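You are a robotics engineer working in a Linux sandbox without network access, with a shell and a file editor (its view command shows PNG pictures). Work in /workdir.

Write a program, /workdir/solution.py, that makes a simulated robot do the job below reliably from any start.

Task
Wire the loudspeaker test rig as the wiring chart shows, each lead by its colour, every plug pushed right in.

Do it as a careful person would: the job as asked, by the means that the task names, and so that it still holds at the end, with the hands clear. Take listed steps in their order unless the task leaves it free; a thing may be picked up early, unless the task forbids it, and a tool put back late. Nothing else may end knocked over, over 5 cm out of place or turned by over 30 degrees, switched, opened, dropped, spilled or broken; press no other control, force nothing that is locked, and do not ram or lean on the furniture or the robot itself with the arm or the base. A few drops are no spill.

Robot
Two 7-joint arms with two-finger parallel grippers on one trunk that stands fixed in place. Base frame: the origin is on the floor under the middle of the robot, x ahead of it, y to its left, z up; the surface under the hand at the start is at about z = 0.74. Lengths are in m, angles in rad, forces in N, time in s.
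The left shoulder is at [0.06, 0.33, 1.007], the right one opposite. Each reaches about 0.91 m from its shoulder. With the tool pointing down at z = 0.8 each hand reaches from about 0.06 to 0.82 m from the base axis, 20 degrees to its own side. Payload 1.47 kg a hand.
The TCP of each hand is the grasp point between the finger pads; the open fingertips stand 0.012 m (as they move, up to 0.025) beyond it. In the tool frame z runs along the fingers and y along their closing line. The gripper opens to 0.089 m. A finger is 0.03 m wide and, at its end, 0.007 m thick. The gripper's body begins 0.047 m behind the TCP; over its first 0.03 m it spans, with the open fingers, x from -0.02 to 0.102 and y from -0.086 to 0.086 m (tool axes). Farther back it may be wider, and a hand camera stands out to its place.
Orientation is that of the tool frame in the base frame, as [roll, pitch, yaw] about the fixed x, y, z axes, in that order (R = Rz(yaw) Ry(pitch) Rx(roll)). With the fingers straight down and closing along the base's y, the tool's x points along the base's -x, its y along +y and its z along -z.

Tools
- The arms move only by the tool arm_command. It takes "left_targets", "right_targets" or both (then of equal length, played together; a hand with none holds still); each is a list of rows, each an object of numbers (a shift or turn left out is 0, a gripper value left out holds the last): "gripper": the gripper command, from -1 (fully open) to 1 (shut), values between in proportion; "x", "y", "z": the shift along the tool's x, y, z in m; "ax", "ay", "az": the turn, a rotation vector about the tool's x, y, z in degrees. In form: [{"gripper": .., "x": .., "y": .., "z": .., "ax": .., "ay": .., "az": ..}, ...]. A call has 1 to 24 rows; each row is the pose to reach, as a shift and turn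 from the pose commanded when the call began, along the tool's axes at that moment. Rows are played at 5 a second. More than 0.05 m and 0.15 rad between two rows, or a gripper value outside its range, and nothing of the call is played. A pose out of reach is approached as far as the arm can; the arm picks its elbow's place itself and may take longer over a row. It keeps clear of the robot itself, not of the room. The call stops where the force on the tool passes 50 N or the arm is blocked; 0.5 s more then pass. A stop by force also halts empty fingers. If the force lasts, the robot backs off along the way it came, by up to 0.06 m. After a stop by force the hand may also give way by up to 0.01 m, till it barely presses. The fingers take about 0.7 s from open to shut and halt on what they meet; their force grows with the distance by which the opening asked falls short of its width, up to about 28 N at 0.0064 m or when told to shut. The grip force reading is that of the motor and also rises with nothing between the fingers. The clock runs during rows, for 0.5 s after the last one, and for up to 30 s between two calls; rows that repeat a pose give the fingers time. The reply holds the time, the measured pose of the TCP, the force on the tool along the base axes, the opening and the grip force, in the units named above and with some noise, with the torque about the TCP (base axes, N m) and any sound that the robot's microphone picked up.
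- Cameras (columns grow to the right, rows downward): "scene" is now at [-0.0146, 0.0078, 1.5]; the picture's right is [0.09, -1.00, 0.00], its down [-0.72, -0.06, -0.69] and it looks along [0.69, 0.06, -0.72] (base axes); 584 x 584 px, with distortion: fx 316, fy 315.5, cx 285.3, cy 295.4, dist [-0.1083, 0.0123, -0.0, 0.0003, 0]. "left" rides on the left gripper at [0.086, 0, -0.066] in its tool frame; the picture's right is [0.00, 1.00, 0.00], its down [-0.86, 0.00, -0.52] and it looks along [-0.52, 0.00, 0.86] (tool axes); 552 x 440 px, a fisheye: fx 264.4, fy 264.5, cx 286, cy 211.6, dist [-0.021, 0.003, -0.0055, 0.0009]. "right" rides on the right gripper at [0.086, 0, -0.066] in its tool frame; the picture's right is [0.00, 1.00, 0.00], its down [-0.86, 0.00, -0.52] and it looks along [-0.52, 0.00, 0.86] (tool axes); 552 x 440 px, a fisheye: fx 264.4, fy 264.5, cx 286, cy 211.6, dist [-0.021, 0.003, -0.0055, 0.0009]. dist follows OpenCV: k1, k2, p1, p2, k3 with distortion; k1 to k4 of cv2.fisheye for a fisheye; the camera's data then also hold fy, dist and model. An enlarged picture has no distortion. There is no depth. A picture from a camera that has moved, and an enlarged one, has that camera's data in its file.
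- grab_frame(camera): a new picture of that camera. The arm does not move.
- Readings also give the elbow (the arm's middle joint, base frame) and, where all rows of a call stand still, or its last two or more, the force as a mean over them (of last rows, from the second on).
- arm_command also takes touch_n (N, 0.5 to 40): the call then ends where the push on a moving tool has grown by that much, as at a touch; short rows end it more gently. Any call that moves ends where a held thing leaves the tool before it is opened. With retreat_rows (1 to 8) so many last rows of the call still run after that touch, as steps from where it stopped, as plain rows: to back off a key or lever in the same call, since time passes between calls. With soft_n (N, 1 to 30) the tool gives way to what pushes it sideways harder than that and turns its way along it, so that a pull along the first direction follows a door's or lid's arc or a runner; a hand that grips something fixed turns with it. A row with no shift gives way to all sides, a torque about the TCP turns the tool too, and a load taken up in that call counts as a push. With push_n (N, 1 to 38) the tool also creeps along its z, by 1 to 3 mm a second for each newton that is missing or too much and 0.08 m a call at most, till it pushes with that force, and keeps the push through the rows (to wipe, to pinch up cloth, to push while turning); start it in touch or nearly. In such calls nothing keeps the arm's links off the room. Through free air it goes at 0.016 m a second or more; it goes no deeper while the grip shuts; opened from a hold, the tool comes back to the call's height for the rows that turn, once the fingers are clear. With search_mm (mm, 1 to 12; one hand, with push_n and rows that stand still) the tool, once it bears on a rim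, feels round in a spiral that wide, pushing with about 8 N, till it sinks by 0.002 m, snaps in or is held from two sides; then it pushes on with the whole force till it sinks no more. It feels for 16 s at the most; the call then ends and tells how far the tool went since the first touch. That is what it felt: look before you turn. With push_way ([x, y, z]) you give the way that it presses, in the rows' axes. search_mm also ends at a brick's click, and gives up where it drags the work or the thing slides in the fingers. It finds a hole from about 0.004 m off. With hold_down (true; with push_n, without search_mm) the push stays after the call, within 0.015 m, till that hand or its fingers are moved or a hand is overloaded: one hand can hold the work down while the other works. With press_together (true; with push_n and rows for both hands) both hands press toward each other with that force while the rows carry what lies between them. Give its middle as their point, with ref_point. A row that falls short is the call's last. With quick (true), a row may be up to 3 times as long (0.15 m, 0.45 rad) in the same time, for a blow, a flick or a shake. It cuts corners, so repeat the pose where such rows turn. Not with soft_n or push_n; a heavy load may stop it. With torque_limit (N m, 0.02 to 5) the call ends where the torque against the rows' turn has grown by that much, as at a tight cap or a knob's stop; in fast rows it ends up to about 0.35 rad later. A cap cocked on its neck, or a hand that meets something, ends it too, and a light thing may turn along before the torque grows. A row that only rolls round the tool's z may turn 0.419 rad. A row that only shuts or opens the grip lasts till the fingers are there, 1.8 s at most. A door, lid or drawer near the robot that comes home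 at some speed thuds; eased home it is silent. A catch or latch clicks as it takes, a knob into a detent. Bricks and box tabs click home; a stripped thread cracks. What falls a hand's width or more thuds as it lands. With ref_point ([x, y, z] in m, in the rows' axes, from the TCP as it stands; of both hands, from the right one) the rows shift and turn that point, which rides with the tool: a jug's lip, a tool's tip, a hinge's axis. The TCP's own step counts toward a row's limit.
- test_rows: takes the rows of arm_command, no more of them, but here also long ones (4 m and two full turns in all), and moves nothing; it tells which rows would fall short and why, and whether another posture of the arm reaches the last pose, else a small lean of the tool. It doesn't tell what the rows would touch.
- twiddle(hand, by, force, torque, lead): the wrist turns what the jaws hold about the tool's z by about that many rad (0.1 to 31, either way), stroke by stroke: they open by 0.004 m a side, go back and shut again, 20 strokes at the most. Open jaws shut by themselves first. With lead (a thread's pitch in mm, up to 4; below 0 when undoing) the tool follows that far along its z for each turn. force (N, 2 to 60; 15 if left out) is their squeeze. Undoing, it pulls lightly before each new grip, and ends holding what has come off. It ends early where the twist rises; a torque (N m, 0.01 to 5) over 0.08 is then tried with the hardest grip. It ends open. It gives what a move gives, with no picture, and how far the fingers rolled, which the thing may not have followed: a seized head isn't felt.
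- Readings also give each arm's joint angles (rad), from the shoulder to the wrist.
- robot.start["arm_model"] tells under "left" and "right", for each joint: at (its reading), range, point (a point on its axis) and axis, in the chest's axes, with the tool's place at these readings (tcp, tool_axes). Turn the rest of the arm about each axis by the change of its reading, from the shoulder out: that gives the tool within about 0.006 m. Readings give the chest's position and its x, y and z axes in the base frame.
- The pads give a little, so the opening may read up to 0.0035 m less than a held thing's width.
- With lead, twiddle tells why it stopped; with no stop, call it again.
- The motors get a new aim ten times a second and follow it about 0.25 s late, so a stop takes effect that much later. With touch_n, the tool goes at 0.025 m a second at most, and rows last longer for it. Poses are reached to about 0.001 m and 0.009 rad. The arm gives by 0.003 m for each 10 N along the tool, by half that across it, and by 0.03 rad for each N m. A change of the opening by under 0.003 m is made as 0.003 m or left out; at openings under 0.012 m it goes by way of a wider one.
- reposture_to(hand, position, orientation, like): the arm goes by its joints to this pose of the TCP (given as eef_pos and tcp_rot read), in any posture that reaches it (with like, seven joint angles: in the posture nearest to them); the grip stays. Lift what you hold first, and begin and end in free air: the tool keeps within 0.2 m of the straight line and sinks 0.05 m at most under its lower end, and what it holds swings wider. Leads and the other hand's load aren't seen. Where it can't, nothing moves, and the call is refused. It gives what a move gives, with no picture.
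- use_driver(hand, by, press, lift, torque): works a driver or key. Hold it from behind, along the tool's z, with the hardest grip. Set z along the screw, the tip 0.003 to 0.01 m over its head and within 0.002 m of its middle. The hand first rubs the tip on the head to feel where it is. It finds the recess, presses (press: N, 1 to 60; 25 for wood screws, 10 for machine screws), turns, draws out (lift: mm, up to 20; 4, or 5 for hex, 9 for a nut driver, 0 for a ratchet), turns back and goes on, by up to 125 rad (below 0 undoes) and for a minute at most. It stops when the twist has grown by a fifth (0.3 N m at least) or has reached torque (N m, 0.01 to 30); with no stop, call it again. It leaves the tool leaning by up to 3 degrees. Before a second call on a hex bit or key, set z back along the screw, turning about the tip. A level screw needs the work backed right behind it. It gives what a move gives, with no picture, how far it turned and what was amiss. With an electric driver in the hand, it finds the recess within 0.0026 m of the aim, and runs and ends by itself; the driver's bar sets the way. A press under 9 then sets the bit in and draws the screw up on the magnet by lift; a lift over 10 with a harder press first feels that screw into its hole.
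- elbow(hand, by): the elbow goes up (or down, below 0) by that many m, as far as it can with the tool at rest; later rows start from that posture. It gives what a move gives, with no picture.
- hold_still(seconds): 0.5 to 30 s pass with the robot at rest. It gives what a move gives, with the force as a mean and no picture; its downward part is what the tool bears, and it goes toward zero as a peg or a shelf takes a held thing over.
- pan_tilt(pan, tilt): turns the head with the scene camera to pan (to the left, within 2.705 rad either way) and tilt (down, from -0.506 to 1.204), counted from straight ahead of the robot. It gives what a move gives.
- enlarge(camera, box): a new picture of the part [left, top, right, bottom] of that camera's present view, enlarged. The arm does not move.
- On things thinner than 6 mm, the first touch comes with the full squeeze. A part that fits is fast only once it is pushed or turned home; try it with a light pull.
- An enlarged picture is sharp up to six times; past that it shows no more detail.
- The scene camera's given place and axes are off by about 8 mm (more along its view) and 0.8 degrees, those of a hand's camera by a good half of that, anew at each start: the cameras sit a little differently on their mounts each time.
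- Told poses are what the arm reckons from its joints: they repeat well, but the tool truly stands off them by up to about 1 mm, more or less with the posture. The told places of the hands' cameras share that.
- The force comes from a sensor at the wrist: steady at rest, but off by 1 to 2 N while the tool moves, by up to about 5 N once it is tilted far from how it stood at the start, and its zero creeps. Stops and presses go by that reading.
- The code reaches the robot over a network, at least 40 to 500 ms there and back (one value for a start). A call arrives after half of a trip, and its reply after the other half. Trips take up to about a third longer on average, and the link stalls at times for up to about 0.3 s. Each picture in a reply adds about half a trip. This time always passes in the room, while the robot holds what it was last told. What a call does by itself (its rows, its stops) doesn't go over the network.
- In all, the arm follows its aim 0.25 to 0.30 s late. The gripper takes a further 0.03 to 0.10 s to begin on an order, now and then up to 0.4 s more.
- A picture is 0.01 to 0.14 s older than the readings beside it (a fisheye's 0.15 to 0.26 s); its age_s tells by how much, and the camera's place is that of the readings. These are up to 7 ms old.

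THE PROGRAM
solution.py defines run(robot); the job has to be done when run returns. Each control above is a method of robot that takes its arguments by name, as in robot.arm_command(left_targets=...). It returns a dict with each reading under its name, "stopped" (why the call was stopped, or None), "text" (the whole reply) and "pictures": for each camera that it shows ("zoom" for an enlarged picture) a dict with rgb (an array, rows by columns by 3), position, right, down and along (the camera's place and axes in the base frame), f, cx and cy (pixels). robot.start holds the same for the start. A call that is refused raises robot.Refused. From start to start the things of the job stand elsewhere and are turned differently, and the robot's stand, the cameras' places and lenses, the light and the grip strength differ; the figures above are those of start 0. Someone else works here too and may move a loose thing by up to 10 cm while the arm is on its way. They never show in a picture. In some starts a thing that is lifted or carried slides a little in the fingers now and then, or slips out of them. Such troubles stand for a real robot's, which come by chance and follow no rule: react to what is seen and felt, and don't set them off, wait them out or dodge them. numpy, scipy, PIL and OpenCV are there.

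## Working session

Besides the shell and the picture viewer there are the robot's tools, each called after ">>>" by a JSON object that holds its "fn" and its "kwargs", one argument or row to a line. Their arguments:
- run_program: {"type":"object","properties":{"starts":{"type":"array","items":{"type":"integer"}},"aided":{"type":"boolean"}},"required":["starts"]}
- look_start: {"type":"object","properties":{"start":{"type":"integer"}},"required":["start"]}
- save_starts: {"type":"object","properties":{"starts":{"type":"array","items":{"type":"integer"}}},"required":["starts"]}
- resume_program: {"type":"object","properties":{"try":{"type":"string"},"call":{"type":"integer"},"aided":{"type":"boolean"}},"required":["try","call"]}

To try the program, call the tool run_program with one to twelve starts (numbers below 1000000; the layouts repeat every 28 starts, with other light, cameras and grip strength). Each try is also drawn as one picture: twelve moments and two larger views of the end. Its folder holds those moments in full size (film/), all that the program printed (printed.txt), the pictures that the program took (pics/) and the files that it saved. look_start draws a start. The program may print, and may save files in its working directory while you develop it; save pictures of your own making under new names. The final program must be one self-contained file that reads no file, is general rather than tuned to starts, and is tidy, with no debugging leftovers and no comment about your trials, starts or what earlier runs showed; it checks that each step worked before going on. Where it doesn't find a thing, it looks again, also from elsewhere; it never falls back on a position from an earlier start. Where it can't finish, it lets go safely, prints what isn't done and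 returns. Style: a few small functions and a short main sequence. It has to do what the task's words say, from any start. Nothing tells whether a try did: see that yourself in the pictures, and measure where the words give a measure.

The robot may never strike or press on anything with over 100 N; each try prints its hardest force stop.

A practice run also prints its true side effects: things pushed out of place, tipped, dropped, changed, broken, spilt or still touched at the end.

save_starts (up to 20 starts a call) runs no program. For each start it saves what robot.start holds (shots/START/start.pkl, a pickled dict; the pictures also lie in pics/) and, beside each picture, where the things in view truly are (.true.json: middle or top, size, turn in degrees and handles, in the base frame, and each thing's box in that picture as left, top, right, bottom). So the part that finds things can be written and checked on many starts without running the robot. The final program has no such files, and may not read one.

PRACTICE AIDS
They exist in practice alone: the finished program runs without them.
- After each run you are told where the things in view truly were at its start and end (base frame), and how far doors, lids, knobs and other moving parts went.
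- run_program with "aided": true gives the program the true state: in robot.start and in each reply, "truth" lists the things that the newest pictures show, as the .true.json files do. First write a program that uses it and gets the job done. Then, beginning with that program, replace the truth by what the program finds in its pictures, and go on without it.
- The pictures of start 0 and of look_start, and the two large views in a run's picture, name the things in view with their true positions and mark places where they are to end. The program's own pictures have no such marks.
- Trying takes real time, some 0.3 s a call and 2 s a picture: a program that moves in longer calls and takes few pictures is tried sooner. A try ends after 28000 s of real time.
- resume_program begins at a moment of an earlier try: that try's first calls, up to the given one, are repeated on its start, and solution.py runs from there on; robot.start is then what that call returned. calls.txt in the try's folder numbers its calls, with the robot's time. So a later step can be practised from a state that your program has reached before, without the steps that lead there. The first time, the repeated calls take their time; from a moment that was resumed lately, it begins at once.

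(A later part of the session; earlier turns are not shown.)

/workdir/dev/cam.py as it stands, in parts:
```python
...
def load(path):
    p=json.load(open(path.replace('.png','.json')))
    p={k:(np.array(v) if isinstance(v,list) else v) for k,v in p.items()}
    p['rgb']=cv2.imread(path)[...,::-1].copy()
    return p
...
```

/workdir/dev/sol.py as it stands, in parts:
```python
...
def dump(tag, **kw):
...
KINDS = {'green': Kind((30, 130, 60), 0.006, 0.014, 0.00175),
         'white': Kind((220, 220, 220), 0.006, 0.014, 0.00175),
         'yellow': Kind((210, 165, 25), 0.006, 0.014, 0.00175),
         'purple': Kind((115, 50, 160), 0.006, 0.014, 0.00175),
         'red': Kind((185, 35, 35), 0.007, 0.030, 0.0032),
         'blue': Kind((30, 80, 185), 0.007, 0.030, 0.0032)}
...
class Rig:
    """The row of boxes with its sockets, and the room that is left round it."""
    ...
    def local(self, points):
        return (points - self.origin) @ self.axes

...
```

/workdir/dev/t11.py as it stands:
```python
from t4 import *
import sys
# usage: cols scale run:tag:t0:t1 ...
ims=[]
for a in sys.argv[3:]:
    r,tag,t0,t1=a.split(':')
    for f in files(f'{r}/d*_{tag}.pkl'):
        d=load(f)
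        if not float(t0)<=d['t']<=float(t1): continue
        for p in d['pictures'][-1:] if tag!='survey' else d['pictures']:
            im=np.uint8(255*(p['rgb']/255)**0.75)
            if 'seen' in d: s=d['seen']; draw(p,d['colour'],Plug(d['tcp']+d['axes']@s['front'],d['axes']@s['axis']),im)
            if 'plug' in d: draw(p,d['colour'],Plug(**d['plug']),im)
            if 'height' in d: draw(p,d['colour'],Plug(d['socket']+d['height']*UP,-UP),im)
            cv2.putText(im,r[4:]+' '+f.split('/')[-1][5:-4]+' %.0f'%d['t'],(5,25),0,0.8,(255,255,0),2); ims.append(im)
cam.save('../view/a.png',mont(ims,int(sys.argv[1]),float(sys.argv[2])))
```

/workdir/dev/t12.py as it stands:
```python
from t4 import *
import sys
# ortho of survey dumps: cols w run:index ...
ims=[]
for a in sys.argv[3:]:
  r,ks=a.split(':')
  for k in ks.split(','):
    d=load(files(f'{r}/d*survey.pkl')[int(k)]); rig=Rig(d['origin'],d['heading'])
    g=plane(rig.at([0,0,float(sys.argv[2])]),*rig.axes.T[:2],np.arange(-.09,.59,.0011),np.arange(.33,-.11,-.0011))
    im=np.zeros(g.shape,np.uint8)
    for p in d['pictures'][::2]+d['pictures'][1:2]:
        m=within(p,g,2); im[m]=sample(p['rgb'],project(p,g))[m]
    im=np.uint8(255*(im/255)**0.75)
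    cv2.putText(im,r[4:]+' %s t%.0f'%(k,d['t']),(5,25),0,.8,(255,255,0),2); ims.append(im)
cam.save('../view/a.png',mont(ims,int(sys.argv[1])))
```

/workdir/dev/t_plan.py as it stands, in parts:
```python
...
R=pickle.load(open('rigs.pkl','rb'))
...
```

View /workdir/view/a.png

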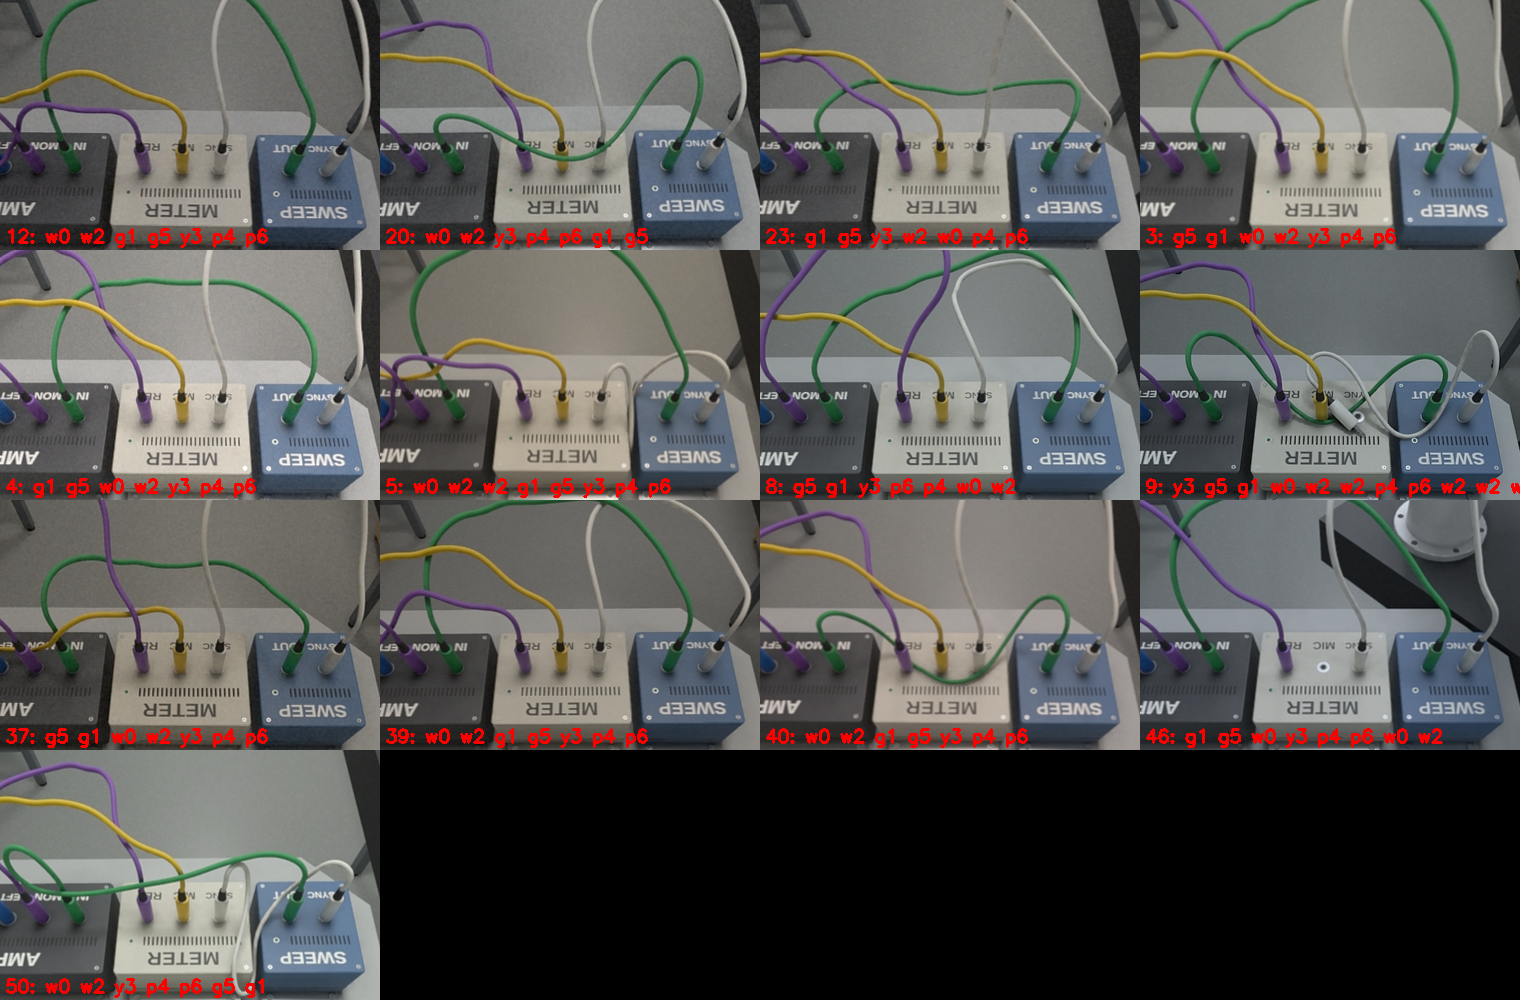

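```bash
cd /workdir/dev; grep -E '#(51[6-9]|52[0-9]|53[0-9]) ' ../runs/019_start30/log.txt | cut -c1-330; grep -B3 '>> red' ../runs/019_start40/log.txt | cut -c1-330;  grep -B3 '>> red' ../runs/019_start50/log.txt | head -4| cut -c1-330; python3 t12.py 2 -0.04 019_start30:0,11 019_start28:7,8
```

```text
[683.6 #517 c89]    move left 4 off [-0.9  0.1 -0.2] q [-0.27  0.94  0.5   1.55  1.38  0.9  -2.39] elbow [0.32 0.38 1.14] unforeseen 0.01 near 0.1
[683.6 #518 c89]   standing blue 0.6 0.74
[683.6 #518 c89]   truth [0.0]
[686.9 #519 c89]    move left 13 off [0.9 0.4 1.1] q [ 0.34  0.29  0.02  1.53 -0.    1.32 -1.22] elbow [0.19 0.28 1.27] unforeseen 0.02 near 0.0
[686.9 #519 c89]   plan 0.01 0 of 1  {}
[688.2 #523 c90]   found purple 0.94 [ 17. 286.] 169
[688.2 #523 c90]   found purple 0.93 [427. 279.] 0
[688.2 #523 c90]   covered [] jobs [(28.9, 'p', 427, 6, ''), (29.0, 'p', 427, 6, ''), (29.2, 'p', 427, 6, ''), (30.5, 'p', 17, 4, ''), (30.7, 'p', 17, 4, ''), (30.7, 'p', 17, 4, ''), (32.9, 'p', 427, 4, ''), (33.0, 'p', 427, 4, ''), (33.2, 'p', 427, 4, ''), (34.6, 'p', 17, 6, '')]
[688.2 #523 c92] TROUBLE the left arm has no clear way
[688.2 #523 c92]   plan 0.01 0 of 1  {}
[688.2 #526 c92]   found purple 0.94 [ 15. 283.] -180
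[688.2 #526 c92]   found purple 0.93 [427. 279.] 0
[688.2 #526 c93]   covered [] jobs [(33.0, 'p', 15, 4, ''), (33.1, 'p', 15, 4, ''), (33.1, 'p', 15, 4, ''), (33.8, 'p', 427, 6, ''), (34.0, 'p', 427, 6, ''), (34.2, 'p', 427, 6, ''), (35.9, 'p', 427, 4, ''), (36.0, 'p', 427, 4, ''), (36.2, 'p', 427, 4, ''), (39.0, 'p', 15, 6, '')]
[688.2 #526 c94]   plan 3.03 3 of 6 swing {7: 1.0, 21: 0.7}
[695.5 #527 c94]    swing left off [ 0.447 -0.081  0.478] q [-0.39  0.43  0.94  1.52 -0.35  1.37 -0.99] dq [ 0.02 -0.01 -0.03  0.    0.02 -0.01 -0.01] elbow [0.22 0.35 1.26]
[695.5 #527 c94]   plan 2.8 3 of 6  {7: 1.0, 21: 0.8}
[698.7 #528 c94]    move left 9 off [-0.3 -1.2 -0.6] q [-0.49 -0.42  0.79  2.88  0.9   0.48 -1.12] elbow [0.   0.26 1.29] unforeseen 0.05 near 0.1
[710.6 #530 c94]    ! arm_command {'left hand out of reach, approached as far as the arm can': "row 21 (row 21: the arm would meet the robot's body; short by 0.005 m and 0.0 rad)"}
[710.6 #530 c94]   raked False [ 1.8 -0.1 -1. ]
[711.7 #531 c94]    ! arm_command {'stopped': 'stopped in row 2 (left hand): the arm was blocked (forearm on something outside); the comm', 'the left forearm leant on something, up to 29 N': '', 'stopped in row 2 (left hand)': 'the arm was blocked (forearm on something outside); the commanded pose is now the measured'}
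[711.7 #531 c94]    move left 2 off [ -1.7  -2.4 -29.2] q [ 0.52 -0.47 -1.06  3.15 -1.02  0.22 -0.13] elbow [-0.01  0.42  1.28] unforeseen 0.29 near 5.0
[711.7 #531 c94] TROUBLE the left arm did not get there
[711.7 #531 c94] TROUBLE the left arm has no clear way back
[711.7 #531 c94] END [0, 1, 2, 3, 5, 7, 8, 9, 10, 11]
[409.3 #294 c67]   plan 26.93 39 of 64 swing {}
[415.2 #295 c67]    swing left off [-0.0022  0.0574  0.0588] q [ 1.38  0.43 -1.14  1.61  0.4   1.36 -1.37] dq [-0.04 -0.05  0.07  0.01 -0.06 -0.02  0.04] elbow [0.13 0.2  1.26]
[415.2 #295 c67]   plan 26.74 41 of 64  {}
[415.2 #295 c67] >> red [109. 165.] socket 8  tow [-40. 140.   0.] trail [452. 196.]
[383.4 #241 c63]   plan 27.22 56 of 64 swing {0: 0.2}
[390.5 #242 c63]    swing left off [0.1304 0.3829 0.0185] q [ 0.18  0.27  0.32  1.57 -0.09  1.31 -1.05] dq [ 0. -0. -0. -0. -0. -0.  0.] elbow [0.18 0.29 1.28]
[390.5 #242 c63]   plan 27.01 56 of 64  {0: 0.2}
[390.5 #242 c63] >> red [ 83. 181.] socket 8  tow [  0. 140.  80.] trail [430. 203.]Traceback (most recent call last):
  File "/workdir/dev/t12.py", line 8, in <module>
    d=load(files(f'{r}/d*survey.pkl')[int(k)]); rig=Rig(d['origin'],d['heading'])
           ~~~~~~~~~~~~~~~~~~~~~~~~~~^^^^^^^^
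IndexError: list index out of range
```

View /workdir/view/a.png

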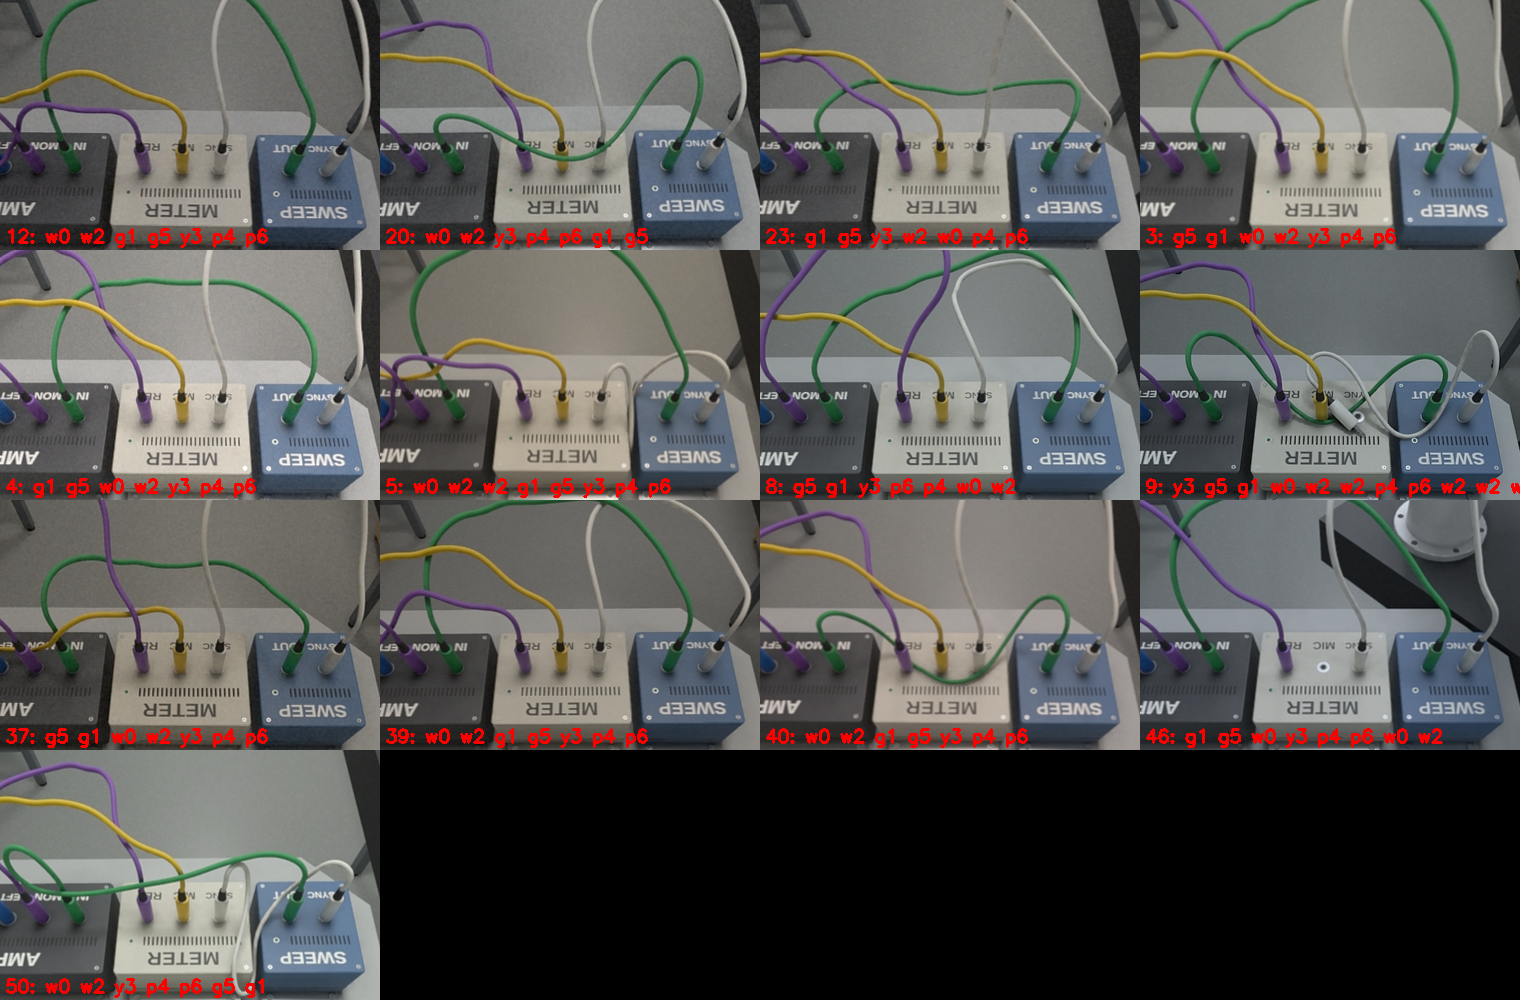

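```bash
cd /workdir/dev; cat cam.py | head -30; python3 - <<'E'
from t_plan import *
import json,glob
ORG={}
for n in range(28):
    T={}
    for f in glob.glob(f'../shots/{n}/pics/*.true.json'):
        d=json.load(open(f)); d=d if isinstance(d,list) else d.get('things',d)
        for t in d:
            if 'lead' in t['name']: T[t['name'].split()[0]]=t
    if n==1: print(T['purple'])
    o=R[n][0].copy()
    if n==0: o[:2]=0.363,-0.056
    elif n==18: o[:2]=0.256,-0.162
    else: o[0]=0.296 if o[0]<.32 else .346; o[1]=round((o[1]+.033)/.05)*.05-.033
    rig=Rig(o,np.radians(-45) if n in(0,18) else 0.); ORG[n]=o
    print(n,o[:2].round(3),' '.join(c[0]+':'+','.join('(%d %d)'%tuple(rig.local(np.array(e))[:2]*1000) for e in T[c]['corners']) for c in KINDS if c in T))
pickle.dump(ORG,open('org.pkl','wb'))
E
```

```text
import numpy as np, cv2, pickle, json
def project(p, P):
    P=np.asarray(P,float)
    d=P-np.asarray(p['position'])
    x=d@np.asarray(p['right']); y=d@np.asarray(p['down']); z=d@np.asarray(p['along'])
    m=p.get('model'); k=p.get('dist')
    if m=='fisheye':
        r=np.hypot(x,y)+1e-12; th=np.arctan2(r,z); t2=th*th
        td=th*(1+t2*(k[0]+t2*(k[1]+t2*(k[2]+t2*k[3]))))
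        u,v=x/r*td,y/r*td
    else:
        z=np.maximum(z,1e-6)
        u,v=x/z,y/z
        if m=='radial':
            r2=u*u+v*v; s=1+r2*(k[0]+r2*(k[1]+r2*k[4]))
            u,v=u*s+2*k[2]*u*v+k[3]*(r2+2*u*u), v*s+k[2]*(r2+2*v*v)+2*k[3]*u*v
    return np.stack([p['cx']+p['f']*u,p['cy']+p.get('fy',p['f'])*v],-1)
def ortho(p,z,x0,x1,y0,y1,res):
    xs=np.arange(x1,x0,-res); ys=np.arange(y1,y0,-res)
    X,Y=np.meshgrid(xs,ys,indexing='ij')
    uv=project(p,np.stack([X,Y,np.full_like(X,z)],-1)).astype(np.float32)
    return cv2.remap(np.ascontiguousarray(p['rgb']),uv[...,0],uv[...,1],cv2.INTER_CUBIC)
def start(n): return pickle.load(open(f'/workdir/shots/{n}/start.pkl','rb'))
def load(path):
    p=json.load(open(path.replace('.png','.json')))
    p={k:(np.array(v) if isinstance(v,list) else v) for k,v in p.items()}
    p['rgb']=cv2.imread(path)[...,::-1].copy()
    return p
def save(path,rgb): cv2.imwrite(path,np.ascontiguousarray(rgb[...,::-1]))
0 [ 0.363 -0.056] g:(97 111),(97 111),(435 108),(435 108) w:(82 148),(82 148),(420 142),(420 142) y:(57 207),(57 207),(395 207),(395 207) p:(-2 313),(333 274),(333 274),(-2 313) r:(82 178),(82 178),(420 178),(420 178) b:(135 246),(135 246),(473 263),(473 263)
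{'name': 'purple lead', 'centre': [0.456, 0.231, 0.743], 'corners': [[0.287, 0.233, 0.746], [0.287, 0.233, 0.746], [0.625, 0.229, 0.746], [0.625, 0.229, 0.746]], 'top_z': 0.746, 'box': [266, 58, 280, 254]}
1 [ 0.296 -0.033] g:(12 118),(12 118),(350 116),(350 116) w:(86 148),(86 148),(424 143),(424 143) y:(57 208),(57 208),(395 208),(395 208) p:(-9 266),(-9 266),(329 262),(329 262) r:(82 178),(82 178),(420 178),(420 178) b:(89 249),(89 249),(427 244),(427 244)
2 [0.296 0.017] g:(104 100),(104 100),(441 113),(441 113) w:(36 118),(36 118),(374 131),(374 131) y:(57 208),(57 208),(395 208),(395 208) p:(52 283),(52 283),(390 281),(390 281) r:(93 173),(93 173),(431 169),(431 169) b:(96 243),(96 243),(434 244),(434 244)
3 [0.296 0.017] g:(5 100),(5 100),(343 107),(343 107) w:(55 131),(55 131),(393 146),(393 146) y:(57 208),(57 208),(395 208),(395 208) p:(62 268),(62 268),(399 269),(399 269) r:(82 178),(82 178),(420 178),(420 178) b:(82 238),(82 238),(420 238),(420 238)
4 [0.296 0.017] g:(114 100),(114 100),(452 115),(452 115) w:(57 148),(57 148),(395 149),(395 149) y:(57 208),(57 208),(395 208),(395 208) p:(57 267),(57 267),(395 267),(395 267) r:(82 178),(82 178),(420 178),(420 178) b:(82 238),(82 238),(420 238),(420 238)
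5 [ 0.296 -0.033] g:(143 111),(143 111),(481 118),(481 118) w:(10 134),(10 134),(348 148),(348 148) y:(57 208),(57 208),(395 208),(395 208) p:(57 268),(57 268),(395 268),(395 268) r:(119 177),(119 177),(457 175),(457 175) b:(82 238),(82 238),(420 238),(420 238)
6 [0.296 0.017] g:(117 100),(117 100),(455 99),(455 99) w:(74 132),(74 132),(412 137),(412 137) y:(77 207),(77 207),(415 208),(415 208) p:(13 270),(13 270),(350 284),(350 284) r:(55 170),(55 170),(393 175),(393 175) b:(119 247),(119 247),(456 263),(456 263)
7 [ 0.296 -0.033] g:(132 97),(132 97),(468 129),(468 129) w:(29 100),(29 100),(364 138),(364 138) y:(57 208),(57 208),(395 208),(395 208) p:(57 268),(57 268),(395 268),(395 268) r:(82 178),(82 178),(420 178),(420 178) b:(82 238),(82 238),(420 238),(420 238)
8 [ 0.296 -0.033] g:(8 96),(8 96),(345 115),(345 115) w:(57 147),(57 147),(395 148),(395 148) y:(-4 224),(333 208),(333 208),(-4 224) p:(-10 259),(-10 259),(328 255),(328 255) r:(73 183),(73 183),(411 180),(411 180) b:(98 170),(98 170),(423 225),(423 225)
9 [0.346 0.117] g:(127 149),(458 102),(458 102),(127 149) w:(20 105),(20 105),(357 129),(357 129) y:(58 208),(58 208),(396 208),(396 208) p:(58 268),(58 268),(396 268),(396 268) r:(117 173),(454 151),(454 151),(117 173) b:(82 237),(82 237),(420 237),(420 237)
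10 [0.296 0.067] g:(60 118),(397 110),(397 110),(60 118) w:(57 148),(57 148),(395 149),(395 149) y:(57 208),(57 208),(395 208),(395 208) p:(78 274),(78 274),(416 270),(416 270) r:(82 178),(82 178),(420 178),(420 178) b:(82 238),(82 238),(420 238),(420 238)
11 [0.346 0.117] g:(98 107),(436 97),(436 97),(98 107) w:(19 112),(19 112),(356 142),(356 142) y:(58 208),(58 208),(396 208),(396 208) p:(58 268),(58 268),(396 268),(396 268) r:(82 177),(82 177),(420 177),(420 177) b:(113 237),(113 237),(451 238),(451 238)
12 [ 0.296 -0.033] g:(142 114),(142 114),(480 117),(480 117) w:(59 122),(59 122),(396 139),(396 139) y:(57 208),(57 208),(395 208),(395 208) p:(174 260),(174 260),(508 310),(508 310) r:(135 166),(135 166),(473 181),(473 181) b:(16 255),(354 243),(354 243),(16 255)
13 [0.296 0.017] g:(70 117),(407 99),(407 99),(70 117) w:(57 148),(57 148),(395 148),(395 148) y:(57 208),(57 208),(395 208),(395 208) p:(57 267),(57 267),(395 267),(395 267) r:(82 178),(82 178),(420 178),(420 178) b:(165 235),(165 235),(494 306),(494 306)
14 [0.296 0.017] g:(13 96),(13 96),(351 99),(351 99) w:(25 133),(25 133),(363 135),(363 135) y:(57 208),(57 208),(395 208),(395 208) p:(57 267),(57 267),(395 267),(395 267) r:(99 169),(436 159),(436 159),(99 169) b:(82 238),(82 238),(420 238),(420 238)
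15 [0.296 0.117] g:(130 127),(130 127),(468 142),(468 142) w:(42 101),(42 101),(374 150),(374 150) y:(57 208),(57 208),(395 208),(395 208) p:(57 268),(57 268),(395 268),(395 268) r:(95 163),(95 163),(433 174),(433 174) b:(82 237),(82 237),(420 237),(420 237)
16 [0.296 0.017] g:(83 110),(421 100),(421 100),(83 110) w:(64 143),(64 143),(401 143),(401 143) y:(57 208),(57 208),(395 208),(395 208) p:(57 267),(57 267),(395 267),(395 267) r:(82 178),(82 178),(420 178),(420 178) b:(82 238),(82 238),(420 238),(420 238)
17 [0.296 0.117] g:(33 107),(371 99),(371 99),(33 107) w:(120 144),(458 135),(458 135),(120 144) y:(57 208),(57 208),(395 208),(395 208) p:(57 268),(57 268),(395 268),(395 268) r:(90 177),(90 177),(428 174),(428 174) b:(82 237),(82 237),(420 237),(420 237)
18 [ 0.256 -0.162] g:(65 117),(65 117),(403 113),(403 113) w:(57 148),(57 148),(395 148),(395 148) y:(35 207),(35 207),(373 209),(373 209) p:(58 267),(58 267),(396 267),(396 267) r:(82 178),(82 178),(420 178),(420 178) b:(82 238),(82 238),(420 238),(420 238)
19 [0.346 0.067] g:(17 99),(17 99),(355 102),(355 102) w:(47 144),(47 144),(385 145),(385 145) y:(58 208),(58 208),(396 208),(396 208) p:(58 268),(58 268),(396 268),(396 268) r:(82 178),(82 178),(420 179),(420 179) b:(82 238),(82 238),(420 239),(420 239)
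20 [0.296 0.117] g:(143 74),(143 74),(476 130),(476 130) w:(48 125),(48 125),(387 136),(387 136) y:(57 208),(57 208),(395 208),(395 208) p:(71 272),(71 272),(409 274),(409 274) r:(82 175),(82 175),(420 173),(420 173) b:(82 237),(82 237),(420 237),(420 237)
21 [ 0.296 -0.033] g:(22 115),(359 97),(359 97),(22 115) w:(54 146),(54 146),(392 143),(392 143) y:(57 208),(57 208),(395 208),(395 208) p:(59 282),(59 282),(396 286),(396 286) r:(91 176),(91 176),(429 176),(429 176) b:(112 242),(112 242),(451 240),(451 240)
22 [ 0.296 -0.033] g:(100 76),(100 76),(435 98),(435 98) w:(-4 120),(-4 120),(333 131),(333 131) y:(24 207),(24 207),(362 208),(362 208) p:(54 269),(54 269),(392 269),(392 269) r:(113 182),(113 182),(452 187),(452 187) b:(82 238),(82 238),(420 238),(420 238)
23 [0.296 0.067] g:(67 115),(399 75),(399 75),(67 115) w:(157 82),(157 82),(488 107),(488 107) y:(57 208),(57 208),(395 208),(395 208) p:(57 268),(57 268),(395 268),(395 268) r:(132 169),(132 169),(469 192),(469 192) b:(82 238),(82 238),(420 238),(420 238)
24 [ 0.296 -0.033] g:(126 110),(126 110),(464 109),(464 109) w:(50 115),(50 115),(389 130),(389 130) y:(74 207),(74 207),(412 207),(412 207) p:(57 268),(57 268),(395 268),(395 268) r:(50 170),(50 170),(389 169),(389 169) b:(82 238),(82 238),(420 238),(420 238)
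25 [0.296 0.017] g:(91 114),(91 114),(428 119),(428 119) w:(57 148),(57 148),(395 148),(395 148) y:(57 208),(57 208),(395 208),(395 208) p:(57 267),(57 267),(395 267),(395 267) r:(82 178),(82 178),(420 178),(420 178) b:(82 238),(82 238),(420 238),(420 238)
26 [0.296 0.017] g:(123 95),(123 95),(460 113),(460 113) w:(29 112),(29 112),(366 133),(366 133) y:(57 208),(57 208),(395 208),(395 208) p:(24 267),(24 267),(362 277),(362 277) r:(82 178),(82 178),(420 178),(420 178) b:(82 238),(82 238),(420 244),(420 244)
27 [0.346 0.067] g:(101 108),(439 100),(439 100),(101 108) w:(64 138),(64 138),(402 144),(402 144) y:(58 208),(58 208),(396 208),(396 208) p:(1 276),(1 276),(339 266),(339 266) r:(32 172),(32 172),(370 173),(370 173) b:(78 244),(78 244),(416 254),(416 254)
```

```bash
cd /workdir/dev; grep adjust ../runs/019_start28/log.txt | tail -1 | cut -c1-200;  grep -E ' aim ' ../runs/019_start28/log.txt | cut -c1-160; grep -E '#(40[6-9]) ' ../runs/019_start28/log.txt | cut -c1-230; python3 t11.py 4 0.7 019_start28:aim:0:9999
```

```text
[55.8 #19 c15] adjust [5, 6, 5, 4, 3, 5, 4] [-3.5 -4.2  3.5  2.3  6.1 -1.1] [ 0.3643 -0.0574  0.7853 -0.7833] [0.124  0.3562 0.6551]
[102.5 #38 c28]   aim 0.7 [-18.7  -2.1  28. ] lean 15.9 moved [-0.1 -2.1  1. ] ring 0.78 [0.9 0.4] 0.0115
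[206.9 #97 c39]   aim 0.59 [-21.6  -2.1  26.4] lean 11.8 moved [-3.4 -2.1  0.4] ring 0.71 [0.3 0.3] 0.0141
[325.7 #167 c49]   aim 0.54 [-20.5  -0.7  28.2] lean 14.8 moved [-2.3 -0.7  1.2] ring 0.84 [0.4 0.5] 0.0122
[381.8 #190 c59]   aim 0.58 [-20.8  -2.4  25.7] lean 11.6 moved [-2.1 -2.4  0. ] ring 0.68 [0.2 0.1] 0.0141
[501.6 #260 c69]   aim 0.65 [-19.3   0.1  26.4] lean 13.4 moved [-0.6  0.1  0.3] ring 0.87 [-1.7  0.7] 0.0141
[595.1 #312 c78]   aim 0.57 [-19.4  -2.5  26.3] lean 13.0 moved [-0.6 -2.5  0.2] ring 0.86 [ 0.2 -0.1] 0.0115
[700.7 #374 c86]   aim 0.54 [-23.8  -0.3  24.4] lean 2.8 moved [-5.1 -0.3 -2.5] ring 0.89 [0.7 0.9] 0.0122
[768.6 #406 c93]    move right 6 off [-0.2  0.1  0.1] q [ 0.68  1.06 -0.86  1.25  0.79  1.24  2.96] elbow [ 0.3  -0.19  1.12] unforeseen 0.01 near 0.4
[772.6 #408 c93] NOTE something lay in the way beside the green plug 0.0208
[773.8 #409 c93] TROUBLE something lay in the way beside the green plug
[773.8 #409 c93] TROUBLE the right arm has no clear way back
[773.8 #409 c93] END [10]
```

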